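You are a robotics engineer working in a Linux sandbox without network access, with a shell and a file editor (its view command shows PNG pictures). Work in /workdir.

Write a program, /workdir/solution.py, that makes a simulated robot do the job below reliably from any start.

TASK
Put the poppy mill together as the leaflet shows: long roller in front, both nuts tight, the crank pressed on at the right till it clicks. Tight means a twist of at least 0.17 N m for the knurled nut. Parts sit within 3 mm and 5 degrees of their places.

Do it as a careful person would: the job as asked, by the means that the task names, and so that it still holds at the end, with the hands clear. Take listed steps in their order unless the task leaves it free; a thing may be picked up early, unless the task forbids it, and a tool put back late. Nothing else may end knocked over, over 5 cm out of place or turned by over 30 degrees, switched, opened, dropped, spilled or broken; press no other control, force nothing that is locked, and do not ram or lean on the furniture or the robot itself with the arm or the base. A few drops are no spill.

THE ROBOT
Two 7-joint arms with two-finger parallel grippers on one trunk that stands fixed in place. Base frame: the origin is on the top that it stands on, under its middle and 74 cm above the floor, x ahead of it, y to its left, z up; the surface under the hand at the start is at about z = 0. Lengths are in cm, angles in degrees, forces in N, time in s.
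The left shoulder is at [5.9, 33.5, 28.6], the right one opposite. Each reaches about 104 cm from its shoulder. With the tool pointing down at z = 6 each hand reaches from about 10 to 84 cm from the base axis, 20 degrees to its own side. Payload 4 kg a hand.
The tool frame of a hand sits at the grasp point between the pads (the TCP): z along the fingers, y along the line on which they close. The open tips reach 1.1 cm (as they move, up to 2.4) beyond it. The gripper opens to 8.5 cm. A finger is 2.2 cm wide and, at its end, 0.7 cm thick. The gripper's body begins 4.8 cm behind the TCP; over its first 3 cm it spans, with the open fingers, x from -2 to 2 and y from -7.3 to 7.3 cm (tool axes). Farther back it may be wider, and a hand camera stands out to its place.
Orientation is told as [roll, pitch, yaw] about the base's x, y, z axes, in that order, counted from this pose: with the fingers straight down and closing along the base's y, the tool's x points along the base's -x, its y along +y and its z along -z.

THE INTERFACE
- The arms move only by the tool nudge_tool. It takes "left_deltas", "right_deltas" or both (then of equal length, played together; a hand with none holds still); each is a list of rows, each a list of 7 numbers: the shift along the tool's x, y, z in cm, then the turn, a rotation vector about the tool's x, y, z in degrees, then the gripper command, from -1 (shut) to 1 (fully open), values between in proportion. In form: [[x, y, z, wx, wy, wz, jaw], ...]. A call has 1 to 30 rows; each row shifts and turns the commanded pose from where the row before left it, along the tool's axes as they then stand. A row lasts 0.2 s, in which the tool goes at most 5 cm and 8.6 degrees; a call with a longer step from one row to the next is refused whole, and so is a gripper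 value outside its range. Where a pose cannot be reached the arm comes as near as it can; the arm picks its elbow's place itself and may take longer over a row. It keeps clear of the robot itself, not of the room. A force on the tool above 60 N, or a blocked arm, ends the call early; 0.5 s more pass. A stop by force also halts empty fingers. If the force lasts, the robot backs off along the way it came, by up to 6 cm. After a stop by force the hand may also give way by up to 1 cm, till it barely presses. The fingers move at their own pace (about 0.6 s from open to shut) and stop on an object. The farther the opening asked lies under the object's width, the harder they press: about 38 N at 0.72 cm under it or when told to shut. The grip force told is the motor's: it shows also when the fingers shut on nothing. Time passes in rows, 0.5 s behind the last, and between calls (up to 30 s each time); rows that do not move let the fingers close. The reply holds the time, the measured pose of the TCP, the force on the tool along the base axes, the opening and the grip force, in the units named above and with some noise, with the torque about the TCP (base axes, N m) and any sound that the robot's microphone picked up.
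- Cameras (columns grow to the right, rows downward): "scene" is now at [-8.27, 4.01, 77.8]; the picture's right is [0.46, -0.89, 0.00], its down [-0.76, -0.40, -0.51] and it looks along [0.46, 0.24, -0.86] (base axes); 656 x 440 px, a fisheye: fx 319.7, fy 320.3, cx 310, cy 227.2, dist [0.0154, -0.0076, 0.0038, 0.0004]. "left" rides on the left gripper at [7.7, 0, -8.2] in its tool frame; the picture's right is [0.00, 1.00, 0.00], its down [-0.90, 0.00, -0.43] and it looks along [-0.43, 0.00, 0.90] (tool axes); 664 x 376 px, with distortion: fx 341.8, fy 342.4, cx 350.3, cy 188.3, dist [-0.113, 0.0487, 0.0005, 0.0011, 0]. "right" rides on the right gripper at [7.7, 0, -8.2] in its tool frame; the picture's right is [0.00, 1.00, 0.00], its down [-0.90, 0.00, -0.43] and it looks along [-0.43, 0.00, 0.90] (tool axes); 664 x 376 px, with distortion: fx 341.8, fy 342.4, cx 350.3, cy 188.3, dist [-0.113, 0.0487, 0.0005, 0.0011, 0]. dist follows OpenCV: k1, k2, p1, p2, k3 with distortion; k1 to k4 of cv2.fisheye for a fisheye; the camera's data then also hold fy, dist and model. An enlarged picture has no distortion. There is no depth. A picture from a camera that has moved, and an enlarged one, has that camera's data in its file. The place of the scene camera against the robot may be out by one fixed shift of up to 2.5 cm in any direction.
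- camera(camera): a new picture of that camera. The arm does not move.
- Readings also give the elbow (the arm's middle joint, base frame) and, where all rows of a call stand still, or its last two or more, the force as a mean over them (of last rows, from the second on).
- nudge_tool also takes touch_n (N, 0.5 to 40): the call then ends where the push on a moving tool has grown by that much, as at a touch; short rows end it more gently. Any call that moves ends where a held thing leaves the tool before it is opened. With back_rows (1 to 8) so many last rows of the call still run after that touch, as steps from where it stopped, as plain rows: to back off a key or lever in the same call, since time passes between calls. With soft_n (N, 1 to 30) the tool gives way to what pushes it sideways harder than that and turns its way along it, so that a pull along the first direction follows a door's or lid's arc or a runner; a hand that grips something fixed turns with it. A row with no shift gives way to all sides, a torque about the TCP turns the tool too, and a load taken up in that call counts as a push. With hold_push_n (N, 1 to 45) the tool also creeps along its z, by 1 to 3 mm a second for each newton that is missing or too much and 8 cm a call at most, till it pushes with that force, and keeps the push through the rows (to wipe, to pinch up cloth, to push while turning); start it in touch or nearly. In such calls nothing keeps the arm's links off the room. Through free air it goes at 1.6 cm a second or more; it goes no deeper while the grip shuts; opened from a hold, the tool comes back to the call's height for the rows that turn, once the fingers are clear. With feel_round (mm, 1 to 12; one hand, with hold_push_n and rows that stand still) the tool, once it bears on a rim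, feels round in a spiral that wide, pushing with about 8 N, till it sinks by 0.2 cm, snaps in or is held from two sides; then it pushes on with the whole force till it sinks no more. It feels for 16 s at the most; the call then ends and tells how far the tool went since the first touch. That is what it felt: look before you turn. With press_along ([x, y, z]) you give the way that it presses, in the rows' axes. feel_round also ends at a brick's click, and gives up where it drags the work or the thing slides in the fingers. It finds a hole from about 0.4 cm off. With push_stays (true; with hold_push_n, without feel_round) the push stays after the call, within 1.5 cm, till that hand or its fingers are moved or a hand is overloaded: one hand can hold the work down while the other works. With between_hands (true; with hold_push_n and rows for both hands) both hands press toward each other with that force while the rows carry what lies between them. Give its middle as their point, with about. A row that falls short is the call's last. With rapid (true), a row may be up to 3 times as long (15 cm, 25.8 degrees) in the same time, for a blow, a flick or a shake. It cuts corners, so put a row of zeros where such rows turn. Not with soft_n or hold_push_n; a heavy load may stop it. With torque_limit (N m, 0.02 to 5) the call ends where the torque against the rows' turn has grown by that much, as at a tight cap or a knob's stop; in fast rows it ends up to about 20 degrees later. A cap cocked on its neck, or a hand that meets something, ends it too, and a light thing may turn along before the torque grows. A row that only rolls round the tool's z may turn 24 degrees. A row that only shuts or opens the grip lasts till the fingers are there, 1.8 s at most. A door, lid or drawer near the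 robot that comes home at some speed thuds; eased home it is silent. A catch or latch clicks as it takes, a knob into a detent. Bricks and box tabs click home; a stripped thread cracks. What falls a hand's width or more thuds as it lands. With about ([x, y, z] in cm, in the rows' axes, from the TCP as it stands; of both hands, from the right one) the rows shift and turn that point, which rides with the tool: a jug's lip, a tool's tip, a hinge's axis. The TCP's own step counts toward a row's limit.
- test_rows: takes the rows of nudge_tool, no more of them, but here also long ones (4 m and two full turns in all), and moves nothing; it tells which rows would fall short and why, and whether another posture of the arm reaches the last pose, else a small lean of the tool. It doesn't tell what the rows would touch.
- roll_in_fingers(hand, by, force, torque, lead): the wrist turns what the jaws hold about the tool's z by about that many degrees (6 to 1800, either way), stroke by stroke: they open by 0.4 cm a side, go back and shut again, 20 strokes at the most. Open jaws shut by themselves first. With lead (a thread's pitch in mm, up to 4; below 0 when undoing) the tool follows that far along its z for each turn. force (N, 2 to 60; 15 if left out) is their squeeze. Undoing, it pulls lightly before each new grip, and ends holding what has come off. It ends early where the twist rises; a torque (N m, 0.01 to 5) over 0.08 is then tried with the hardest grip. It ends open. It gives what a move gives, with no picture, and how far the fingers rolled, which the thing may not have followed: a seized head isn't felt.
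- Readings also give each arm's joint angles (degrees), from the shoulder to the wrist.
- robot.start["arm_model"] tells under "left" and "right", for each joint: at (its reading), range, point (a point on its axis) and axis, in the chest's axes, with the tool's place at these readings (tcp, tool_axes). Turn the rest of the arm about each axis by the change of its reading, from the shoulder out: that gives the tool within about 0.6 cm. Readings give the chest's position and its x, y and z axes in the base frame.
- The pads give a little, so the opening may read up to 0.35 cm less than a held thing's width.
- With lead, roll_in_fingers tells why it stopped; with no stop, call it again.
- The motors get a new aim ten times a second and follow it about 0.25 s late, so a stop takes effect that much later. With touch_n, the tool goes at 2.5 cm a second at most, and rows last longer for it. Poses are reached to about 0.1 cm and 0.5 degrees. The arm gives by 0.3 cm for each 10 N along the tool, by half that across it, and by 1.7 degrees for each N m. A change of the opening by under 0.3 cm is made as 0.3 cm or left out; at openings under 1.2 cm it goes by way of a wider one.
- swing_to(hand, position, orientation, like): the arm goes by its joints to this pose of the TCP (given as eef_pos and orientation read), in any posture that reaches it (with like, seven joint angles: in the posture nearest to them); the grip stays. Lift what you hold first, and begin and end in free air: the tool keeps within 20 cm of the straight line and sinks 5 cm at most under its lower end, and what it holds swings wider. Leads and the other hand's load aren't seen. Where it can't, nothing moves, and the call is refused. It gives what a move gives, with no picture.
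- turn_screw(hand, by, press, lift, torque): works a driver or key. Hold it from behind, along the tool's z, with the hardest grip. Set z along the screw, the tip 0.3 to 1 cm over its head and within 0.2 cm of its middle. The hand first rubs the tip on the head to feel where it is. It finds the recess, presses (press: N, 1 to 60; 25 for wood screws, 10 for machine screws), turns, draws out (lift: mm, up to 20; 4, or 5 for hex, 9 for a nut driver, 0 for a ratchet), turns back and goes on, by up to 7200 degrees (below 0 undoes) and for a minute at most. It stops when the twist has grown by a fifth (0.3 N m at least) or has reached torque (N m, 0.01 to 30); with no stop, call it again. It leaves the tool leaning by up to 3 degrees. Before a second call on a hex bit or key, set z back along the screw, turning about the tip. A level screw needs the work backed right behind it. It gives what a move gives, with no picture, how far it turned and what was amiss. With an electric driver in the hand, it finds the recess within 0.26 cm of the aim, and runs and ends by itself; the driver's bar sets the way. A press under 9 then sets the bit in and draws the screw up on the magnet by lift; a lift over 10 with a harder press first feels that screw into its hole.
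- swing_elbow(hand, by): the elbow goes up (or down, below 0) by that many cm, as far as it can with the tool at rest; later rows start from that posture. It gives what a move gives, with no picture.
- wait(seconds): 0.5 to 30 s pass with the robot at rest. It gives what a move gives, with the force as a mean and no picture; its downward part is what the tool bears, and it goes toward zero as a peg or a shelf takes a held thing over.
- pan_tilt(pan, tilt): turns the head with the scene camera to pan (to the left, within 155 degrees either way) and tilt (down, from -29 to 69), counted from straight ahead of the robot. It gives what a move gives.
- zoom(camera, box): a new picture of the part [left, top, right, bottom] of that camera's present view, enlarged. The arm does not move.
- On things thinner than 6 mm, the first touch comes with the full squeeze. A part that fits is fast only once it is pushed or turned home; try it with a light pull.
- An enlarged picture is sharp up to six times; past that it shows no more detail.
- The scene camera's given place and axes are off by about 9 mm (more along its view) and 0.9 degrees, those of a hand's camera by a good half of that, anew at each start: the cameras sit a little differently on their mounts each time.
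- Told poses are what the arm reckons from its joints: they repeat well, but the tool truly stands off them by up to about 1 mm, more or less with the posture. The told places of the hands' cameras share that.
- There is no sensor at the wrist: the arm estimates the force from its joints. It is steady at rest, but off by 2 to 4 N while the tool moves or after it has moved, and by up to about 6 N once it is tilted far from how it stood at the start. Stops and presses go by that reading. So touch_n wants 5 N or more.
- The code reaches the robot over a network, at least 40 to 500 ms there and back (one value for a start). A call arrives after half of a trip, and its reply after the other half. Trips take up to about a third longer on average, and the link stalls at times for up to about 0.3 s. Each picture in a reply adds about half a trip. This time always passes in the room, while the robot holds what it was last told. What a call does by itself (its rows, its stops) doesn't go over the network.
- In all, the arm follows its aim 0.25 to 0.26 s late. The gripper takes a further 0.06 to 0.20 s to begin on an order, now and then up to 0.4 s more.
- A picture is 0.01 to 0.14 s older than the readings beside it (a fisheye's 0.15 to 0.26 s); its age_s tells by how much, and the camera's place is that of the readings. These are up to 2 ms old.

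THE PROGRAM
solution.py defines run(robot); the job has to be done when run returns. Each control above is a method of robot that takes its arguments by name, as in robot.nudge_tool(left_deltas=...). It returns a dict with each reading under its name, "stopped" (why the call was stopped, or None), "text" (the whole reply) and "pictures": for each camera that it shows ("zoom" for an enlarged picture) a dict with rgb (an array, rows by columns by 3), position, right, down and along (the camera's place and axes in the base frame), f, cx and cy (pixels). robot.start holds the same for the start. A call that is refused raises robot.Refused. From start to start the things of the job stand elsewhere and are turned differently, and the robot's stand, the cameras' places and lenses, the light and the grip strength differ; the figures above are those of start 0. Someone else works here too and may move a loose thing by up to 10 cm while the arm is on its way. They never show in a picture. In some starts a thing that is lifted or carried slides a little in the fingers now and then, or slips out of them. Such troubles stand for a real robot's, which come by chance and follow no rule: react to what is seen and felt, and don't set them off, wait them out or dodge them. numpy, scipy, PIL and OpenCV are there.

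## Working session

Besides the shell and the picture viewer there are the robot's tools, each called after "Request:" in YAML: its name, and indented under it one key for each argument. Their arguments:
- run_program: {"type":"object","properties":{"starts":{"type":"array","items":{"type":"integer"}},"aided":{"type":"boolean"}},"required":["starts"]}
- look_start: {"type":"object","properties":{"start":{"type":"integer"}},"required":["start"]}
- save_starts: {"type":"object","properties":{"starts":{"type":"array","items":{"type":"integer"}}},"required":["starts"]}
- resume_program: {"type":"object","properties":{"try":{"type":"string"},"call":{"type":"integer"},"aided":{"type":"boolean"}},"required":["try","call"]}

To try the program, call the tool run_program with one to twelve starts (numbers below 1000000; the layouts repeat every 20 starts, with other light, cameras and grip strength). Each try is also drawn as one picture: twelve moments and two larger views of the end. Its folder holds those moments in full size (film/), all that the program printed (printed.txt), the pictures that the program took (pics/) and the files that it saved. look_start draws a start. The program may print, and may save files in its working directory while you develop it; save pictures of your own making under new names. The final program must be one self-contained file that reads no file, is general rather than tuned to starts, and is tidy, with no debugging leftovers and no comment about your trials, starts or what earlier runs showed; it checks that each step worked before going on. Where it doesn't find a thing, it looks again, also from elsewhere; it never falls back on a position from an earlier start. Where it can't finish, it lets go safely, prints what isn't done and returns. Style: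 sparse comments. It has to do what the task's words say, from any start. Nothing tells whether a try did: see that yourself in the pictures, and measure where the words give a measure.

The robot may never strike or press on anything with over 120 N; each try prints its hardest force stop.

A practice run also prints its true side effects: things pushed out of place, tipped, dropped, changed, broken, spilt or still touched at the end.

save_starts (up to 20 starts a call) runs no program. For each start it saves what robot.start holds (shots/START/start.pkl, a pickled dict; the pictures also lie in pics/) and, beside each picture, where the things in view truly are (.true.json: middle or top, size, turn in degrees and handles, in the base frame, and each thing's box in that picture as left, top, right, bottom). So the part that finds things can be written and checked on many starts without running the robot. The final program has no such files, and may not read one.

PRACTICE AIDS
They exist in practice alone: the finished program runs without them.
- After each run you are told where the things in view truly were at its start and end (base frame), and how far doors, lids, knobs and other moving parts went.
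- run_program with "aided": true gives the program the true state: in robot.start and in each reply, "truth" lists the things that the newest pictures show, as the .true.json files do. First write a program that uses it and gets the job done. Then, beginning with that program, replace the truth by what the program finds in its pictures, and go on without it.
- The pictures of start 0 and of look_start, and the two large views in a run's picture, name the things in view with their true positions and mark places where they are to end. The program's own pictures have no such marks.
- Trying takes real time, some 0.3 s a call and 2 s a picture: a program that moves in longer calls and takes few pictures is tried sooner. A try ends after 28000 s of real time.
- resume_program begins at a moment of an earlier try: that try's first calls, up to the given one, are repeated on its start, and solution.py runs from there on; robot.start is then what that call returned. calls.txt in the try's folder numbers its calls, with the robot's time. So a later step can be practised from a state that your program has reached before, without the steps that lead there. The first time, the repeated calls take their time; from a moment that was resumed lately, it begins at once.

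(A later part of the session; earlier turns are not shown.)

Request:
run_program:
  starts: [201,202,203,204,206,207,208]

```text
start 201: the program ran to its end; ended at 890 s after 313 calls; force stops 0; side effects: none; picture: runs/026_start201/film.png
truly, at the start (base frame, cm): meal scuttle middle [19.9, 7.7, 2.5], turned -93.0 degrees; long roller middle [23.6, -24.9, 2.8], turned -34.0 degrees; short roller middle [18.4, -19.8, 2.8], turned -34.0 degrees; axle keeper middle [19.2, -3.9, 1.6], turned -144.0 degrees; axle keeper middle [35.3, 17.9, 1.6], turned 17.0 degrees; seed hopper middle [47.7, 14.7, 4.3], turned -142.0 degrees; hopper cover middle [39.6, -23.4, 1.8], turned 20.0 degrees; knurled nut middle [29.5, 25.3, 0.8], turned 92.0 degrees; knurled nut middle [46.3, 29.5, 0.8], turned -122.0 degrees; mill crank middle [16.8, -41.9, 1.1], turned -123.0 degrees; leaflet middle [65.4, -31.0, 13.3], turned -90.0 degrees; roller rest middle [21.4, -21.8, 1.6], turned -124.0 degrees
truly, at the end (base frame, cm): meal scuttle middle [38.3, -5.0, 3.7], turned -90.0 degrees; long roller middle [37.9, -6.3, 9.6], turned 180.0 degrees; axle keeper middle [39.8, -10.6, 11.8], turned -90.0 degrees; axle keeper middle [39.8, 0.8, 11.8], turned 90.0 degrees; seed hopper middle [39.8, -4.9, 15.9], turned -90.0 degrees; hopper cover middle [39.8, -4.9, 21.2], turned 90.0 degrees; knurled nut middle [39.8, 0.7, 14.2], turned 66.0 degrees; knurled nut middle [39.8, -10.7, 14.2], turned -162.0 degrees; mill crank middle [37.9, -15.2, 6.3], turned 179.0 degrees
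[235] LAY crank [ 41. -42.] [0]
[264] PRESS True 14 [1. 0. 0.] went 0.15
[313] The poppy mill is put together.

start 202: the program ran to its end; ended at 908 s after 346 calls; force stops 0; side effects: none; picture: runs/026_start202/film.png
truly, at the start (base frame, cm): meal scuttle middle [52.5, 17.2, 2.5], turned -13.0 degrees; long roller middle [42.2, -23.6, 2.8], turned -14.0 degrees; short roller middle [35.5, -20.5, 2.8], turned -14.0 degrees; axle keeper middle [27.4, 4.1, 1.6], turned -153.0 degrees; axle keeper middle [39.6, 18.1, 1.6], turned -115.0 degrees; seed hopper middle [57.7, -0.2, 4.3], turned -59.0 degrees; hopper cover middle [42.3, -39.2, 1.8], turned 88.0 degrees; knurled nut middle [35.5, 5.7, 0.8], turned -95.0 degrees; knurled nut middle [32.3, 21.5, 0.8], turned -176.0 degrees; mill crank middle [21.6, -28.1, 2.9], turned -164.0 degrees; roller rest middle [39.1, -21.4, 1.6], turned -104.0 degrees
truly, at the end (base frame, cm): meal scuttle middle [38.3, -5.1, 3.7], turned -90.0 degrees; long roller middle [38.0, -6.3, 9.6], turned 0.0 degrees; short roller middle [41.7, -5.1, 9.6], turned -180.0 degrees; axle keeper middle [39.9, -10.7, 11.8], turned 90.0 degrees; axle keeper middle [39.9, 0.8, 11.8], turned -90.0 degrees; seed hopper middle [39.8, -5.0, 15.9], turned -90.0 degrees; hopper cover middle [39.9, -5.0, 21.2], turned 90.0 degrees; knurled nut middle [39.8, -10.7, 14.2], turned -39.0 degrees; knurled nut middle [39.8, 0.7, 14.2], turned 162.0 degrees; mill crank middle [36.0, -15.2, 6.9], turned -180.0 degrees
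[125] left keeper: the fingers didn't close on the keeper 1
[225] LAY nut 2 [48. 24.] [0]
[290] PRESS False 24 [0.5 0.  0.9] went 0.45
[301] PRESS True 26 [0.5 0.  0.9] went 0.13
[346] The poppy mill is put together.

start 203: the program ran to its end; ended at 905 s after 301 calls; force stops 0; side effects: none; picture: runs/026_start203/film.png
truly, at the start (base frame, cm): meal scuttle middle [18.9, -5.6, 2.5], turned -53.0 degrees; long roller middle [34.8, -23.6, 2.8], turned 8.0 degrees; short roller middle [27.5, -23.2, 2.8], turned 8.0 degrees; axle keeper middle [12.1, 6.9, 1.6], turned 78.0 degrees; axle keeper middle [34.2, 18.4, 1.6], turned 27.0 degrees; seed hopper middle [61.2, 0.8, 4.3], turned 79.0 degrees; hopper cover middle [48.0, -30.3, 1.8], turned 100.0 degrees; knurled nut middle [47.7, 13.4, 0.8], turned -140.0 degrees; knurled nut middle [32.7, 29.0, 0.8], turned 40.0 degrees; mill crank middle [36.0, -43.5, 2.9], turned -164.0 degrees; leaflet middle [66.6, -32.1, 13.3], turned -91.0 degrees; roller rest middle [31.1, -22.7, 1.6], turned -82.0 degrees
truly, at the end (base frame, cm): meal scuttle middle [38.3, -5.0, 3.7], turned -90.0 degrees; long roller middle [38.0, -6.3, 9.6], turned -180.0 degrees; short roller middle [41.7, -5.0, 9.6], turned 0.0 degrees; axle keeper middle [39.8, -10.6, 11.8], turned 90.0 degrees; axle keeper middle [39.7, 0.8, 11.8], turned 90.0 degrees; seed hopper middle [39.8, -5.0, 15.9], turned 90.0 degrees; hopper cover middle [39.9, -5.0, 21.2], turned 90.0 degrees; knurled nut middle [39.8, 0.7, 14.2], turned -160.0 degrees; knurled nut middle [39.8, -10.7, 14.2], turned 22.0 degrees; mill crank middle [37.8, -15.2, 6.3], turned 180.0 degrees
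[243] PRESS False 24 [ 0.3 -0.   1. ] went 0.5
[255] PRESS True 32 [ 0.3 -0.   1. ] went 0.14
[301] The poppy mill is put together.

start 204: the program ran to its end; ended at 997 s after 394 calls; force stops 0; side effects: none; picture: runs/026_start204/film.png
truly, at the start (base frame, cm): meal scuttle middle [27.1, 11.8, 2.5], turned 172.0 degrees; long roller middle [44.2, -33.3, 2.8], turned -8.0 degrees; short roller middle [37.3, -30.9, 2.8], turned -8.0 degrees; axle keeper middle [49.0, 14.9, 1.6], turned -113.0 degrees; axle keeper middle [10.3, 9.4, 1.6], turned 53.0 degrees; seed hopper middle [58.0, -2.4, 4.3], turned -161.0 degrees; hopper cover middle [18.0, -8.0, 1.8], turned 154.0 degrees; knurled nut middle [42.4, 8.5, 0.8], turned -64.0 degrees; knurled nut middle [29.9, 30.9, 0.8], turned -33.0 degrees; mill crank middle [20.6, -33.3, 2.9], turned 154.0 degrees; roller rest middle [40.9, -31.4, 1.6], turned -98.0 degrees; leaflet middle [64.8, -33.2, 13.3], turned -91.0 degrees
truly, at the end (base frame, cm): meal scuttle middle [38.3, -10.0, 3.7], turned -90.0 degrees; long roller middle [37.9, -11.3, 9.6], turned 0.0 degrees; short roller middle [41.6, -10.0, 9.6], turned -180.0 degrees; axle keeper middle [39.9, -4.4, 11.8], turned -90.0 degrees; axle keeper middle [39.8, -15.7, 11.8], turned -90.0 degrees; seed hopper middle [39.8, -10.0, 15.9], turned -90.0 degrees; hopper cover middle [39.8, -10.1, 21.2], turned 90.0 degrees; knurled nut middle [39.8, -4.3, 14.2], turned -60.0 degrees; knurled nut middle [39.8, -15.7, 14.2], turned -108.0 degrees; mill crank middle [37.9, -20.2, 6.3], turned 180.0 degrees
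[147] right keeper: the keeper 2 slipped out of the fingers
[199] left nut: the fingers didn't close on the nut 1
[261] right nut: the nut 2 slipped out of the fingers
[338] PRESS True 24 [ 0.5 -0.   0.9] went 0.19
[360] caught hopper
[394] The poppy mill is put together.

start 206: the program ran to its end; ended at 1171 s after 653 calls; force stops 0; side effects: none; picture: runs/026_start206/film.png
truly, at the start (base frame, cm): meal scuttle middle [22.7, -9.9, 2.5], turned 119.0 degrees; long roller middle [31.7, -33.6, 2.8], turned 23.0 degrees; short roller middle [24.5, -35.2, 2.8], turned 23.0 degrees; axle keeper middle [48.3, -6.2, 1.6], turned 174.0 degrees; axle keeper middle [22.2, 3.1, 1.6], turned -74.0 degrees; seed hopper middle [53.8, 13.0, 4.3], turned 164.0 degrees; hopper cover middle [46.7, -26.9, 1.8], turned -112.0 degrees; knurled nut middle [42.7, 11.9, 0.8], turned -104.0 degrees; knurled nut middle [39.2, 20.3, 0.8], turned -93.0 degrees; mill crank middle [44.7, -42.1, 1.1], turned 142.0 degrees; roller rest middle [27.9, -33.7, 1.6], turned -67.0 degrees; leaflet middle [67.4, -38.8, 13.3], turned -90.0 degrees
truly, at the end (base frame, cm): meal scuttle middle [38.3, -10.1, 3.7], turned -90.0 degrees; long roller middle [38.0, -11.4, 9.6], turned 0.0 degrees; short roller middle [41.6, -10.0, 9.6], turned -180.0 degrees; axle keeper middle [39.8, -4.3, 11.8], turned 90.0 degrees; axle keeper middle [39.8, -15.7, 11.8], turned -90.0 degrees; seed hopper middle [53.8, 13.0, 4.3], turned 164.0 degrees; hopper cover middle [46.7, -26.9, 1.8], turned -112.0 degrees; knurled nut middle [39.8, -4.3, 14.2], turned -121.0 degrees; knurled nut middle [39.8, -15.7, 14.2], turned -132.0 degrees; mill crank middle [44.7, -42.1, 1.1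], turned 142.0 degrees; roller rest middle [27.8, -33.8, 1.6], turned -67.0 degrees; leaflet middle [67.4, -38.8, 13.3], turned -90.0 degrees
[82] LAY scuttle [49. 37.] [0]
[613] Stopped: no success with the crank.
[653] Not fitted: crank, hopper, cover.

start 207: the program ran to its end; ended at 961 s after 299 calls; force stops 0; side effects: none; picture: runs/026_start207/film.png
truly, at the start (base frame, cm): meal scuttle middle [26.3, 7.1, 2.5], turned 172.0 degrees; long roller middle [31.0, -30.8, 2.8], turned 1.0 degrees; short roller middle [23.8, -29.5, 2.8], turned 1.0 degrees; axle keeper middle [46.7, 34.3, 1.6], turned 106.0 degrees; axle keeper middle [21.6, 25.9, 1.6], turned -35.0 degrees; seed hopper middle [47.4, 12.9, 4.3], turned -109.0 degrees; hopper cover middle [21.0, -13.3, 1.8], turned 11.0 degrees; knurled nut middle [36.7, 16.7, 0.8], turned -105.0 degrees; knurled nut middle [50.6, 23.7, 0.8], turned -57.0 degrees; mill crank middle [31.0, -52.3, 1.1], turned -19.0 degrees; leaflet middle [61.5, -35.5, 13.3], turned -84.0 degrees; roller rest middle [27.5, -29.5, 1.6], turned -89.0 degrees
truly, at the end (base frame, cm): meal scuttle middle [38.3, -10.1, 3.7], turned -90.0 degrees; long roller middle [37.9, -11.3, 9.6], turned -180.0 degrees; short roller middle [41.7, -10.0, 9.6], turned 180.0 degrees; axle keeper middle [39.8, -15.8, 11.8], turned 90.0 degrees; axle keeper middle [39.8, -4.3, 11.8], turned -90.0 degrees; seed hopper middle [39.8, -10.1, 15.9], turned -90.0 degrees; hopper cover middle [39.9, -10.2, 21.2], turned 90.0 degrees; knurled nut middle [39.8, -4.3, 14.2], turned -127.0 degrees; knurled nut middle [39.8, -15.7, 14.2], turned -109.0 degrees; mill crank middle [37.9, -20.2, 6.3], turned 177.0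 degrees
[252] PRESS True 19 [-1.   0.   0.3] went 0.13
[299] The poppy mill is put together.

start 208: the program ran to its end; ended at 918 s after 320 calls; force stops 0; side effects: none; picture: runs/026_start208/film.png
truly, at the start (base frame, cm): meal scuttle middle [26.8, 25.4, 2.5], turned -121.0 degrees; long roller middle [27.0, -24.6, 2.8], turned 37.0 degrees; short roller middle [20.4, -27.8, 2.8], turned 37.0 degrees; axle keeper middle [50.0, 2.1, 1.6], turned 85.0 degrees; axle keeper middle [40.1, 19.0, 1.6], turned 77.0 degrees; seed hopper middle [21.9, -3.4, 4.3], turned 86.0 degrees; hopper cover middle [39.9, -33.1, 1.8], turned 8.0 degrees; knurled nut middle [34.8, 7.0, 0.8], turned 76.0 degrees; knurled nut middle [47.4, 16.3, 0.8], turned 171.0 degrees; mill crank middle [20.4, -44.9, 1.1], turned 98.0 degrees; roller rest middle [23.3, -25.6, 1.6], turned -53.0 degrees; leaflet middle [65.6, -38.8, 13.3], turned -95.0 degrees
truly, at the end (base frame, cm): meal scuttle middle [38.3, -10.0, 3.7], turned -90.0 degrees; long roller middle [37.9, -11.3, 9.6], turned 180.0 degrees; short roller middle [41.6, -10.1, 9.6], turned 0.0 degrees; axle keeper middle [39.9, -4.3, 11.8], turned 90.0 degrees; axle keeper middle [39.8, -15.8, 11.8], turned 90.0 degrees; seed hopper middle [39.9, -9.9, 15.9], turned 90.0 degrees; hopper cover middle [39.9, -9.8, 21.2], turned 90.0 degrees; knurled nut middle [39.8, -4.3, 14.2], turned 61.0 degrees; knurled nut middle [39.8, -15.7, 14.2], turned 145.0 degrees; mill crank middle [38.0, -20.2, 6.3], turned 0.0 degrees
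[71] LAY hopper [48. 36.] [0]
[271] PRESS True 24 [-0.9  0.   0.5] went 0.24
[320] The poppy mill is put together.
```

```bash
cd /workdir; grep -n "STEP crank" runs/026_start206/say.txt; sed -n '/STEP crank/,$p' runs/026_start206/say.txt | cut -c1-200 | head -40; grep -A3 test_rows runs/026_start206/log.txt | tail -12 | cut -c1-600
```

```text
257:[261 799s] ==== STEP crank
[261 799s] ==== STEP crank
[261 799s] choose crank right w 2.2 open 4.4 pick [ 46.44 -45.     2.77] tilt 1 roll 289 play 21 put [ 37.75 -19.18  11.22] tilt 0 roll 114 play 28 0.3s
[269 799s]   travel right False [ 46.35 -45.11  10.76] err [-19.05  23.54  -5.14   0.27   0.92  42.09] elbow off 18 [] 0.9s
[269 799s] choose crank right w 2.2 open 4.4 pick [ 46.44 -45.     2.77] tilt 1 roll 109 play 21 put [ 37.75 -19.18  11.22] tilt 0 roll 294 play 28 0.1s
[277 799s]   travel right False [ 46.35 -45.11  10.76] err [  19.05  -23.54   -5.14    1.16   -0.34 -137.9 ] elbow off 18 [] 0.5s
[277 799s] choose crank right w 2.2 open 4.4 pick [ 46.44 -45.     2.77] tilt 1 roll 289 play 21 put [ 37.75 -19.18  11.22] tilt 0 roll 114 play 28 0.4s
[285 799s]   travel right False [ 46.35 -45.11  10.76] err [-19.05  23.54  -5.14   0.27   0.92  42.09] elbow off 18 [] 1.0s
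[285 799s] choose crank right w 2.2 open 4.4 pick [ 46.44 -45.     2.77] tilt 1 roll 109 play 21 put [ 37.75 -19.18  11.22] tilt 0 roll 294 play 28 0.2s
[293 799s]   travel right False [ 46.35 -45.11  10.76] err [  19.05  -23.54   -5.14    1.16   -0.34 -137.9 ] elbow off 18 [] 0.6s
[293 799s] choose crank right w 2.2 open 4.4 pick [ 46.74 -44.62   2.96] tilt 14 roll 136 play 34 put [ 37.75 -19.68  11.41] tilt 15 roll 256 play 25 0.4s
[301 799s]   travel right False [ 47.94 -43.1   10.72] err [  14.57  -23.54   -9.32  -16.88    6.6  -137.06] elbow off 18 [] 0.6s
[301 799s] choose crank right w 2.2 open 4.4 pick [ 46.44 -45.     2.77] tilt 1 roll 289 play 21 put [ 37.75 -19.18  11.22] tilt 0 roll 114 play 28 0.2s
[309 799s]   travel right False [ 46.35 -45.11  10.76] err [-19.05  23.54  -5.14   0.27   0.92  42.09] elbow off 18 [] 1.0s
[309 799s] choose crank right w 2.2 open 4.4 pick [ 47.03 -44.26   2.78] tilt 29 roll 148 play 49 put [ 37.75 -20.13  11.22] tilt 30 roll 221 play 23 0.2s
[317 799s]   travel right False [ 49.44 -41.22   9.77] err [   9.1   -23.54  -12.44  -34.77   13.48 -134.25] elbow off 18 [] 0.6s
[317 799s] choose crank right w 2.2 open 4.4 pick [ 47.03 -44.26   2.78] tilt 29 roll 328 play 12 put [ 38.18 -20.13  11.16] tilt 33 roll 63 play 43 0.2s
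[325 799s]   travel right False [ 49.44 -41.22   9.77] err [ -9.1   23.54 -12.44 -10.74 -27.71  41.15] elbow off 18 [] 0.9s
[325 799s] choose crank right w 2.2 open 4.4 pick [ 47.03 -44.26   2.78] tilt 29 roll 328 play 12 put [ 38.18 -20.13  11.16] tilt 33 roll 63 play 43 0.2s
[333 799s]   travel right False [ 49.44 -41.22   9.77] err [ -9.1   23.54 -12.44 -10.74 -27.71  41.15] elbow off 18 [] 0.7s
[333 799s] choose crank NONE {} 0.1s
[333 799s] MAKE WAY crank
[333 799s] choose crank NONE {} 0.1s
[333 799s] choose crank right w 0.52 open 2.72 pick [ 42.75 -44.03   3.3 ] tilt 1 roll 199 play 17 put [ 39.6  -57.15   3.3 ] tilt 1 roll 202 play 21 0.2s
[333 799s] choose crank right w 0.52 open 2.72 pick [ 42.75 -44.03   3.3 ] tilt 1 roll 199 play 17 put [ 43.15 -58.4    3.3 ] tilt 1 roll 115 play 27 0.5s
[341 799s]   travel right False [ 42.66 -44.13  11.3 ] err [-20.04 -20.57  -4.58  -0.56   1.04 132.09] elbow off 18 [] 0.7s
[341 799s] choose crank NONE {} 0.1s
[341 799s] MAKE WAY crank
[341 799s] choose crank NONE {} 0.1s
[341 799s] choose crank right w 0.52 open 2.72 pick [ 42.75 -44.03   3.3 ] tilt 1 roll 199 play 17 put [ 39.6  -57.15   3.3 ] tilt 1 roll 202 play 21 0.3s
[341 799s] choose crank right w 0.52 open 2.72 pick [ 42.75 -44.03   3.3 ] tilt 1 roll 199 play 17 put [20.85 10.4   3.3 ] tilt 1 roll 43 play 23 0.5s
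[349 799s]   travel right False [ 42.66 -44.13  11.3 ] err [-20.04 -20.57  -4.58  -0.56   1.04 132.09] elbow off 18 [] 0.7s
[349 799s] choose crank NONE {} 0.1s
[349 799s] MAKE WAY crank
[349 799s] choose crank NONE {} 0.1s
[349 799s] choose crank right w 0.52 open 2.72 pick [ 42.75 -44.03   3.3 ] tilt 1 roll 199 play 17 put [ 39.6  -57.15   3.3 ] tilt 1 roll 202 play 21 0.3s
[349 799s] choose crank right w 0.52 open 2.72 pick [ 42.75 -44.03   3.3 ] tilt 1 roll 199 play 17 put [20.85 10.4   3.3 ] tilt 1 roll 43 play 23 0.6s
[357 799s]   travel right False [ 42.66 -44.13  11.3 ] err [-20.04 -20.57  -4.58  -0.56   1.04 132.09] elbow off 18 [] 0.6s
[357 799s] choose crank NONE {} 0.1s
[357 799s] MAKE WAY crank
[357 799s] choose crank NONE {} 0.1s
--- 648 test_rows {}
right hand would fall short: row 9, 10, 11 (row 9: joint 6, 7 at its end (1 is at the shoulder); short by 0.9 cm and 2.0 degrees; another posture of the arm reaches the last pose)
--- 649 test_rows {}
right hand would fall short: row 11, 12, 13 (row 11: joint 6, 7 at its end (1 is at the shoulder); short by 1.3 cm and 4.0 degrees; another posture of the arm reaches the last pose)
--- 650 test_rows {}
right hand would fall short: row 13, 14, 15 (row 13: joint 6, 7 at its end (1 is at the shoulder); short by 1.5 cm and 7.0 degrees; another posture of the arm reaches the last pose)
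--- 651 test_rows {}
right hand would fall short: row 14, 15, 16, 17 (row 14: joint 6, 7 at its end (1 is at the shoulder); short by 0.5 cm and 3.0 degrees; another posture of the arm reaches the last pose)
--- 652 test_rows {}
right hand would fall short: row 15, 16, 17, 18, 19 (row 15: joint 6, 7 at its end (1 is at the shoulder); short by 0.4 cm and 3.0 degrees; another posture of the arm reaches the last pose)
--- 653 test_rows {}
right hand would fall short: row 14, 15, 16, 17, 18, 19, 20, 21 (row 14: joint 6, 7 at its end (1 is at the shoulder); short by 0.4 cm and 3.0 degrees; another posture of the arm reaches the last pose)
```

```bash
cd /workdir; wc -l src/*.py; cat src/d_arm.py
```

```text
  178 src/a_geom.py
  207 src/b_parts.py
  298 src/c_vision.py
  279 src/d_arm.py
  366 src/e_bench.py
  322 src/f_handle.py
  211 src/g_job.py
   14 src/h_run.py
 1875 total


# ---------------------------------------------------------------- the arms

DOWN = rot_y(180)
SHUT = 0.0


class Trouble(Exception):
    """A step didn't go as it should."""


def dot(a, b):
    return np.sum(a * b, -1)


def angle_about(axis, a, b):
    return np.degrees(np.arctan2(dot(np.cross(a, b), axis), dot(a, b)))


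def tilt_of(T):
    return np.degrees(np.arccos(np.clip(-T[..., 2, 2], -1, 1)))


def pointing(start, end):
    return pose(start, Rotation.align_vectors(end - start, Z)[0].as_rotvec(degrees=True))


def line(A, B, step=2.0, turn=6.0):
    """Poses on the straight way from A to B, without A."""
    distance, angle = apart(A, B)
    n = int(max(distance / step, angle / turn)) + 1
    shift, spin = (B[:3, 3] - A[:3, 3]) / n, turn_of(inv(A) @ B) / n
    return [shifted(A @ pose(turn=spin * k), shift * k) for k in range(1, n + 1)]


class Arm:
    def __init__(self, robot, side):
        self.robot, self.side = robot, side
        joints = robot.start["arm_model"][side]["point"]
        self.shoulder = np.array([joints[0][0], joints[0][1], joints[1][2]]) + robot.start["chest position"]
        self.outward = np.sign(self.shoulder[1])
        self.read(robot.start)
        self.asked, self.held, self.hold, self.way_out = self.opening, None, None, []
        self.parked, self.slipped, self.failed = False, False, []
        self.camera = Camera(side, [0.5] * 3 + [0.5] * 3)
        self.lens = robot.start["pictures"][side]
        self.mount = inv(self.T) @ told_pose(self.lens)

    def read(self, reply):
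        value = {key: np.array(reply[f"{self.side}_{key}"], float)
                 for key in ("eef_pos", "orientation", "opening", "elbow", "joint angles")}
        self.T = at(*value["eef_pos"])
        self.T[:3, :3] = Rotation.from_euler("xyz", value["orientation"], degrees=True).as_matrix() @ DOWN[:3, :3]
        self.opening, self.elbow, self.joints = float(value["opening"]), value["elbow"], value["joint angles"]
        return reply

    def links(self, wrist, tool):
        """With the elbow up: its place, the wrist's axis, and how far the joints are from their limits."""
        span = wrist - self.shoulder
        reach, out = np.linalg.norm(span, axis=-1), unit(span)
        across = unit(np.cross(Z, out))
        foot = ((UPPER_ARM ** 2 - FOREARM ** 2 + reach ** 2) / (2 * reach))[..., None]
        elbow = self.shoulder + out * foot + np.cross(out, across) * np.sqrt(np.maximum(UPPER_ARM ** 2 - foot ** 2, 0))
        fore = unit(wrist - elbow)
        hinge = unit(np.cross(fore, tool))
        bend = np.degrees(np.arccos(np.clip(dot(fore, tool), -1, 1)))
        lean = np.degrees(np.arcsin(np.clip(dot(elbow - self.shoulder, np.cross(across, Z)) / UPPER_ARM, -1, 1)))
        play = [3 * (reach - 25.5), 4 * (72.5 - reach), 3 * (lean - 5), 114 - bend, bend - 8, 150 - np.abs(angle_about(fore, across, hinge))]
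        return elbow, hinge, np.min(play, axis=0)

    def posture(self, T):
        """Elbow, wrist, the hand's roll and the play left to the joints' limits, for one pose or many."""
        tool = T[..., :3, 2]
        wrist = T[..., :3, 3] - WRIST * tool
        elbow, hinge, play = self.links(wrist, tool)
        roll = angle_about(tool, hinge, T[..., :3, 1]) % 360
        return elbow, wrist, roll, np.minimum(play, 160 - np.abs(roll - 180))

    def settings(self, T):
        """The wrist's bearing, distance and height from the shoulder, the tool's direction, the hand's roll."""
        _, wrist, roll, _ = self.posture(T)
        x, y, _ = wrist - self.shoulder
        return np.r_[np.arctan2(y, x), np.hypot(x, y), wrist[2], T[:3, 2], roll]

    def pose_for(self, settings):
        s = np.asarray(settings, float)
        wrist = np.stack([self.shoulder[0] + s[..., 1] * np.cos(s[..., 0]),
                          self.shoulder[1] + s[..., 1] * np.sin(s[..., 0]), s[..., 2]], -1)
        tool, roll = unit(s[..., 3:6]), np.radians(s[..., 6:])
        hinge = self.links(wrist, tool)[1]
        y = hinge * np.cos(roll) + np.cross(tool, hinge) * np.sin(roll)
        T = np.zeros(s.shape[:-1] + (4, 4))
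        T[..., :3, :] = np.stack([np.cross(y, tool), y, tool, wrist + WRIST * tool], -1)
        T[..., 3, 3] = 1
        return T

    def sweep(self, A, B, step=3.5, turn=7.5):
        """Poses from A to B round the shoulder, so that the last joint keeps off its stop."""
        a, b = self.settings(A), self.settings(B)
        fine = self.pose_for(np.linspace(a, b, 100))
        moved = np.linalg.norm(np.diff(fine[:, :3, 3], axis=0), axis=1)
        turned = np.degrees(np.arccos(np.clip((np.sum(fine[:-1, :3, :3] * fine[1:, :3, :3], (1, 2)) - 1) / 2, -1, 1)))
        effort = np.r_[0, np.cumsum(np.maximum(moved / step, turned / turn) + 1e-9)]
        marks = np.linspace(0, effort[-1], int(effort[-1]) + 2)[1:]
        return list(self.pose_for(a + np.interp(marks, effort, np.linspace(0, 1, 100))[:, None] * (b - a)))

    def solids(self):
        wrist = self.T[:3, 3] - WRIST * self.T[:3, 2]
        return [(UPPER_ARM_SHAPE, pointing(self.shoulder, self.elbow)), (FOREARM_SHAPE, pointing(self.elbow, wrist)),
                (hand_shape(round(self.opening, 1)), self.T)]

    def rows(self, path):
        jaw = float(np.clip(self.asked / 4.26 - 1, -1, 1))
        steps = [inv(A) @ B for A, B in zip([self.T] + path, path)]
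        return [[*map(float, D[:3, 3]), *map(float, turn_of(D)), jaw] for D in steps]

    def can_follow(self, path):
        keep = np.unique(np.linspace(-1, len(path) - 1, 30).astype(int)[1:].clip(0))
        try:
            reply = self.robot.test_rows(**{f"{self.side}_deltas": self.rows([path[k] for k in keep])})
        except self.robot.Refused:
            return False
        return not any("fall short" in key for key in reply)

    def nudge(self, path, **options):
        self.parked = False
        reply = self.read(self.robot.nudge_tool(**{f"{self.side}_deltas": self.rows(path)}, **options))
        if self.held and ("left the tool" in (reply["stopped"] or "") or self.opening < 0.03):
            self.slipped = True
            raise Trouble(f"the {self.held} slipped out of the fingers")
        return reply

    def follow(self, path):
        for part in np.array_split(np.arange(len(path)), len(path) // 30 + 1):
            goal, reply = path[part[-1]], self.nudge([path[k] for k in part])
            if not reply["stopped"] and 0.7 < apart(self.T, goal)[0] < 3:
                reply = self.nudge(line(self.T, goal))
            distance, angle = apart(self.T, goal)
            if reply["stopped"] or distance > 1 or angle > 4:
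                raise Trouble(f"the {self.side} arm was held up: {reply['stopped'] or 'out of reach'}")

    def straighten(self):
        """With the hand high up and pointing down, brings the arm to the posture that the plans reckon with."""
        bearing, *_, roll = self.settings(self.T)
        like = np.array([-self.outward * np.degrees(bearing), 10, 0, 72, 0, 98, self.outward * (roll - 180)])
        if np.abs(like - self.joints).max() > 35:
            orientation = Rotation.from_matrix((self.T @ inv(DOWN))[:3, :3]).as_euler("xyz", degrees=True)
            self.read(self.robot.swing_to(hand=self.side, position=self.T[:3, 3].tolist(),
                                          orientation=orientation.tolist(), like=like.tolist()))

    def go(self, T, step=2.0):
        self.follow(line(self.T, T, step))

    def feel(self, T, force=8.0, step=0.4):
        """Goes toward T till it touches something; tells how far short of T it stopped."""
        distance = apart(self.T, T)[0]
        way = unit(T[:3, 3] - self.T[:3, 3])
        self.nudge(line(self.T, T, max(step, distance / 29)), touch_n=force)
        return float(way @ (T[:3, 3] - self.T[:3, 3]))

    def press(self, way, forces):
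        """Presses ever harder till something clicks, then eases off; tells whether it did."""
        def push(force, rows):
            return self.nudge([self.T] * rows, hold_push_n=force, press_along=(way @ self.T[:3, :3]).tolist())

        clicked = any(sound in ("snap", "click") for force in forces for sound in re.findall(r"\w+", push(force, 12).get("heard", "")))
        push(6, 8)
        return clicked

    def roll(self, by, torque):
        """Screws on what is between the fingers; tells whether the twist reached the torque."""
        reply = self.read(self.robot.roll_in_fingers(hand=self.side, by=float(by), torque=torque, lead=10 * PITCH))
        self.asked = self.opening
        return "torque asked" in (reply["stopped"] or "")

    def set_jaws(self, opening):
        self.asked = opening
        self.nudge([self.T])

    def picture(self, points=None):
        """An enlarged picture that takes in the points, or else all that the hand's camera sees."""
        lens = self.lens
        size = np.array(lens["rgb"].shape[1::-1])
        low, high = np.zeros(2), size
        if points is not None:
            q = apply(inv(self.T @ self.mount @ self.camera.fix.T), points)
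            rays = np.c_[np.clip(q[:, :2] / np.maximum(q[:, 2:], 1), -1.2, 1.2), np.ones(len(q))]
            matrix = np.array([[lens["f"], 0, lens["cx"]], [0, lens["fy"], lens["cy"]], [0, 0, 1]])
            uv = cv2.projectPoints(rays, np.zeros(3), np.zeros(3), matrix, np.array(lens["dist"], float))[0][:, 0]
            uv = np.clip(uv, 0, size)
            half = size * np.clip(np.max(np.ptp(uv, axis=0) / size), 0.25, 1) / 2
            middle = np.clip((uv.min(0) + uv.max(0)) / 2, half, size - half)
            low, high = middle - half, middle + half
        shot = self.robot.zoom(camera=self.side, box=[int(round(v)) for v in (*low, *high)])["pictures"]["zoom"]
        self.T = told_pose(shot) @ inv(self.mount)
        return View(shot, self.camera, self.T)


# ---------------------------------------------------------------- keeping clear

FAR = 3.0


def box_gap(points, boxes):
    q = np.c_[points[:, 0], np.abs(points[:, 1]), points[:, 2]]
    low, high = boxes[:, ::2], boxes[:, 1::2]
    q = q[np.all((q > low.min(0) - FAR) & (q < high.max(0) + FAR), axis=1)][:, None].astype(np.float32)
    if not len(q):
        return FAR
    out = np.maximum(np.maximum(low.astype(np.float32) - q, q - high.astype(np.float32)), 0)
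    return min(FAR, float(np.sqrt(np.min(np.einsum("ijk,ijk->ij", out, out)))))


class Room:
    """Things, and planes such as the table and the wall, that an arm has to keep clear of."""

    def __init__(self, things, planes):
        self.points = np.vstack([apply(T, shape.cloud) for shape, T in things] + [[0, 0, -99]])
        self.tree, self.planes = cKDTree(self.points), np.array(planes, float).reshape(-1, 4)

    def plane_gap(self, points):
        return np.min(points @ self.planes[:, :3].T + self.planes[:, 3], initial=99)

    def gap(self, points, radius=0.0):
        points = np.reshape(points, (-1, 3))
        near = self.tree.query(points, distance_upper_bound=FAR + radius)[0].min()
        return min(FAR, near - radius, self.plane_gap(points) - radius)

    def hand_gap(self, T, opening):
        corners = apply(T, hand_shape(round(opening, 1)).corners)
        return min(self.plane_gap(corners), box_gap(apply(inv(T), self.points), hand_boxes(opening)))

    def arm_gap(self, arm, T):
        elbow, wrist, _, _ = arm.posture(T)
        joints = np.vstack([np.linspace(elbow, wrist, 7), wrist + 6 * T[:3, 2]])
        return self.gap(joints, 6.0)

    def whole_gap(self, arm, T):
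        gaps = [self.hand_gap(T, max(arm.opening, arm.asked)), self.arm_gap(arm, T)]
        if arm.held:
            gaps.append(self.gap(apply(T @ arm.hold, PARTS[arm.held].shape.cloud[::3])))
        return min(gaps)


def detours(arm, A, B):
    """Ways from A to B as lists of legs, the plain ones first."""
    yield [arm.sweep(A, B)]
    ends = []
    for back, height in itertools.product((0, 8), range(12, 50, 6)):
        a, b = (shifted(T, Z * max(0, height - T[2, 3])) for T in (A @ at(z=-back), B @ at(z=-back)))
        ends.append((a, b))
        yield [line(A, a, 3), arm.sweep(a, b), line(b, B, 3)]
    random = np.random.default_rng(1)
    for _ in range(300):
        a, b = (ends[random.integers(len(ends))][k] if random.random() < 0.7 else T for k, T in enumerate((A, B)))
        mean = (arm.settings(a) + arm.settings(b)) / 2
        via = arm.pose_for([mean[0] + random.normal(0, 0.4), random.uniform(32, 58), random.uniform(42, 72),
                            *random.normal(-Z, 0.2), np.clip(mean[6] + random.normal(0, 40), 40, 320)])
        yield [line(A, a, 3), arm.sweep(a, via), arm.sweep(via, b), line(b, B, 3)]


def routes(arm, goal, room):
    ends = [(T, 0.6 * room.whole_gap(arm, T) - 0.05, min(0, arm.posture(T)[3] - 1)) for T in (arm.T, goal)]
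    for legs in detours(arm, arm.T, goal):
        legs = [leg for leg, A in zip(legs, [arm.T] + [leg[-1] for leg in legs]) if max(apart(A, leg[-1])) > 0.01]
        path = sum(legs, [])
        if path and arm.posture(np.array(path))[3].min() < min(play for _, _, play in ends):
            continue
        needs = [min([2.2] + [gap + 0.15 * np.linalg.norm(T[:2, 3] - E[:2, 3]) + 0.02 * abs(T[2, 3] - E[2, 3])
                              for E, gap, _ in ends]) for T in path]
        order = sorted(range(len(path)), key=lambda k: k * 0.618 % 1)
        if all(room.whole_gap(arm, path[k]) >= needs[k] for k in order):
            yield legs


def route(arm, goal, room):
    options = itertools.islice(routes(arm, goal, room), 8)
    return next((legs for legs in options if not legs or arm.can_follow(sum(legs, []))), None)
```

```bash
cd /workdir; cat runs/026_start206/say.txt | tail -70; cat dev/mk.sh; ls dev
```

```text
[405 799s]   travel right False [ 46.68 -47.29   9.93] err [-24.76 -20.57   7.42  33.89  16.31 128.67] elbow off 18 [] 0.7s
[405 799s] choose crank NONE {} 0.1s
[405 799s] MAKE WAY crank
[405 799s] choose crank NONE {} 0.1s
[405 799s] choose crank left w 0.52 open 2.72 pick [ 41.88 -43.33   3.01] tilt 30 roll 138 play 6 put [49.64 31.54  3.01] tilt 30 roll 39 play 19 0.3s
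[405 799s] choose crank left w 0.52 open 2.72 pick [ 41.88 -43.33   3.01] tilt 30 roll 318 play 6 put [21.81 10.95  3.01] tilt 30 roll 169 play 20 0.6s
[413 799s]   travel right False [ 32.88 -59.87  41.05] err [  42.97  -12.53   24.81   -0.06    0.11 -124.5 ] elbow off 18 [] 0.4s
[421 799s]   travel right False [ 38.24 -53.14  41.05] err [  36.99   -6.39   24.81   -0.07    0.1  -111.5 ] elbow off 18 [] 0.4s
[429 799s]   travel right False [ 41.72 -46.    41.05] err [ 30.37  -2.04  24.81  -0.07   0.09 -99.5 ] elbow off 18 [] 0.4s
[437 799s]   travel right False [ 43.87 -36.31  41.05] err [ 21.06   1.31  24.81  -0.08   0.07 -84.5 ] elbow off 18 [] 0.3s
[445 799s]   travel right False [ 43.43 -26.4   41.05] err [ 11.2    2.14  24.81  -0.09   0.06 -69.5 ] elbow off 18 [] 0.3s
[445 799s]   travel left False [ 38.67 -40.94   9.93] err [  29.77   70.48  -51.61  -33.07   16.91 -125.48] elbow off 2 [] 2.1s
[445 799s] choose crank NONE {} 0.1s
[445 799s] MAKE WAY crank
[445 799s] choose crank NONE {} 0.1s
[445 799s] choose crank left w 0.52 open 2.72 pick [ 41.88 -43.33   3.01] tilt 30 roll 138 play 6 put [49.64 31.54  3.01] tilt 30 roll 39 play 19 0.3s
[445 799s] choose crank left w 0.52 open 2.72 pick [ 41.88 -43.33   3.01] tilt 30 roll 138 play 6 put [45.35 35.31  3.01] tilt 30 roll 329 play 11 0.6s
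[453 799s]   travel right False [ 32.88 -59.87  41.05] err [  42.97  -12.53   24.81   -0.06    0.11 -124.5 ] elbow off 18 [] 0.3s
[461 799s]   travel right False [ 38.24 -53.14  41.05] err [  36.99   -6.39   24.81   -0.07    0.1  -111.5 ] elbow off 18 [] 0.3s
[469 799s]   travel right False [ 41.72 -46.    41.05] err [ 30.37  -2.04  24.81  -0.07   0.09 -99.5 ] elbow off 18 [] 0.3s
[477 799s]   travel right False [ 43.87 -36.31  41.05] err [ 21.06   1.31  24.81  -0.08   0.07 -84.5 ] elbow off 18 [] 0.3s
[485 799s]   travel right False [ 43.43 -26.4   41.05] err [ 11.2    2.14  24.81  -0.09   0.06 -69.5 ] elbow off 18 [] 0.3s
[485 799s]   travel left False [ 38.67 -40.94   9.93] err [-29.77 -70.48 -51.61 -14.07 -27.52  49.78] elbow off 2 [] 2.0s
[485 799s] choose crank NONE {} 0.1s
[485 799s] MAKE WAY crank
[485 799s] choose crank NONE {} 0.1s
[485 799s] choose crank left w 0.52 open 2.72 pick [ 41.88 -43.33   3.01] tilt 30 roll 138 play 6 put [49.64 31.54  3.01] tilt 30 roll 39 play 19 0.3s
[485 799s] choose crank right w 0.52 open 2.72 pick [ 43.62 -44.71   3.01] tilt 30 roll 189 play 45 put [ 41.09 -53.35   3.01] tilt 30 roll 182 play 7 0.7s
[493 799s]   travel right False [ 46.68 -47.29   9.93] err [-24.76 -20.57   7.42  33.89  16.31 128.67] elbow off 18 [] 0.7s
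[493 799s] choose crank NONE {} 0.1s
[493 799s] MAKE WAY crank
[493 799s] choose crank NONE {} 0.1s
[493 799s] choose crank left w 0.52 open 2.72 pick [ 41.88 -43.33   3.01] tilt 30 roll 138 play 6 put [49.64 31.54  3.01] tilt 30 roll 39 play 19 0.3s
[493 799s] choose crank left w 0.52 open 2.72 pick [ 41.88 -43.33   3.01] tilt 30 roll 138 play 6 put [45.35 35.31  3.01] tilt 30 roll 329 play 11 0.6s
[501 799s]   travel right False [ 32.88 -59.87  41.05] err [  42.97  -12.53   24.81   -0.06    0.11 -124.5 ] elbow off 18 [] 0.4s
[509 799s]   travel right False [ 38.24 -53.14  41.05] err [  36.99   -6.39   24.81   -0.07    0.1  -111.5 ] elbow off 18 [] 0.4s
[517 799s]   travel right False [ 41.72 -46.    41.05] err [ 30.37  -2.04  24.81  -0.07   0.09 -99.5 ] elbow off 18 [] 0.4s
[525 799s]   travel right False [ 43.87 -36.31  41.05] err [ 21.06   1.31  24.81  -0.08   0.07 -84.5 ] elbow off 18 [] 0.3s
[533 799s]   travel right False [ 43.43 -26.4   41.05] err [ 11.2    2.14  24.81  -0.09   0.06 -69.5 ] elbow off 18 [] 0.3s
[533 799s]   travel left False [ 38.67 -40.94   9.93] err [-29.77 -70.48 -51.61 -14.07 -27.52  49.78] elbow off 2 [] 1.9s
[533 799s] choose crank NONE {} 0.1s
[533 799s] MAKE WAY crank
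[533 799s] choose crank NONE {} 0.1s
[533 799s] choose crank left w 0.52 open 2.72 pick [ 41.88 -43.33   3.01] tilt 30 roll 318 play 6 put [49.64 31.54  3.01] tilt 30 roll 219 play 26 0.5s
[533 799s] choose crank left w 0.52 open 2.72 pick [ 41.88 -43.33   3.01] tilt 30 roll 318 play 6 put [21.81 10.95  3.01] tilt 30 roll 169 play 20 0.6s
[541 799s]   travel right False [ 32.88 -59.87  41.05] err [  42.97  -12.53   24.81   -0.06    0.11 -124.5 ] elbow off 18 [] 0.4s
[549 799s]   travel right False [ 38.24 -53.14  41.05] err [  36.99   -6.39   24.81   -0.07    0.1  -111.5 ] elbow off 18 [] 0.4s
[557 799s]   travel right False [ 41.72 -46.    41.05] err [ 30.37  -2.04  24.81  -0.07   0.09 -99.5 ] elbow off 18 [] 0.4s
[565 799s]   travel right False [ 43.87 -36.31  41.05] err [ 21.06   1.31  24.81  -0.08   0.07 -84.5 ] elbow off 18 [] 0.3s
[573 799s]   travel right False [ 43.43 -26.4   41.05] err [ 11.2    2.14  24.81  -0.09   0.06 -69.5 ] elbow off 18 [] 0.2s
[573 799s]   travel left False [ 38.67 -40.94   9.93] err [  29.77   70.48  -51.61  -33.07   16.91 -125.48] elbow off 2 [] 2.1s
[573 799s] choose crank NONE {} 0.1s
[573 799s] MAKE WAY crank
[573 799s] choose crank NONE {} 0.1s
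[573 799s] choose crank left w 0.52 open 2.72 pick [ 41.88 -43.33   3.01] tilt 30 roll 138 play 6 put [49.64 31.54  3.01] tilt 30 roll 39 play 19 0.3s
[573 799s] choose crank left w 0.52 open 2.72 pick [ 41.88 -43.33   3.01] tilt 30 roll 138 play 6 put [45.35 35.31  3.01] tilt 30 roll 329 play 11 0.5s
[581 799s]   travel right False [ 32.88 -59.87  41.05] err [  42.97  -12.53   24.81   -0.06    0.11 -124.5 ] elbow off 18 [] 0.4s
[589 799s]   travel right False [ 38.24 -53.14  41.05] err [  36.99   -6.39   24.81   -0.07    0.1  -111.5 ] elbow off 18 [] 0.3s
[597 799s]   travel right False [ 41.72 -46.    41.05] err [ 30.37  -2.04  24.81  -0.07   0.09 -99.5 ] elbow off 18 [] 0.3s
[605 799s]   travel right False [ 43.87 -36.31  41.05] err [ 21.06   1.31  24.81  -0.08   0.07 -84.5 ] elbow off 18 [] 0.3s
[613 799s]   travel right False [ 43.43 -26.4   41.05] err [ 11.2    2.14  24.81  -0.09   0.06 -69.5 ] elbow off 18 [] 0.2s
[613 799s]   travel left False [ 38.67 -40.94   9.93] err [-29.77 -70.48 -51.61 -14.07 -27.52  49.78] elbow off 2 [] 1.8s
[613 799s] PRINT Stopped: no success with the crank.
[621 799s]   travel right False [ 32.88 -59.87  41.05] err [  42.97  -12.53   24.81   -0.06    0.11 -124.5 ] elbow off 18 [] 0.4s
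[629 799s]   travel right False [ 38.24 -53.14  41.05] err [  36.99   -6.39   24.81   -0.07    0.1  -111.5 ] elbow off 18 [] 0.4s
[637 799s]   travel right False [ 41.72 -46.    41.05] err [ 30.37  -2.04  24.81  -0.07   0.09 -99.5 ] elbow off 18 [] 0.4s
[645 799s]   travel right False [ 43.87 -36.31  41.05] err [ 21.06   1.31  24.81  -0.08   0.07 -84.5 ] elbow off 18 [] 0.3s
[653 799s]   travel right False [ 43.43 -26.4   41.05] err [ 11.2    2.14  24.81  -0.09   0.06 -69.5 ] elbow off 18 [] 0.3s
[653 799s] PRINT Not fitted: crank, hopper, cover.
[653 799s] MEM 324 CPU 409
#!/bin/bash
# usage: mk.sh UPTO [RESUME] [extra file]
cd /workdir
(cat src/*.py dev/hooks.py; echo "UPTO, RESUME = ${1:-None}, '${2}'"; cat dev/main.py $3) > solution.py
python3 -c "import ast;ast.parse(open('solution.py').read())"
b1.py
b2.py
b3.py
c1.py
c2.py
col0.py
dims.py
e1.py
e2.py
e3.py
e4.py
e5.py
e6.py
e7.py
env.py
fit1.pkl
fit2.pkl
fit_lin0.0.pkl
fit_log0.0.pkl
fit_raw-0.5.pkl
fit_raw0.0.pkl
fit_raw0.5.pkl
g1.py
g2.py
g3.py
g4.py
g5.py
hooks.py
joints.py
lib0.py
main.py
mk.sh
mont.py
p1.py
p2.py
p3.py
r1.py
r2.py
r3.py
r4.py
s1.py
s2.py
s3.py
sh.py
sim.py
sim2.py
sub.py
t1.py
x1.py
x2.py
x3.py
```

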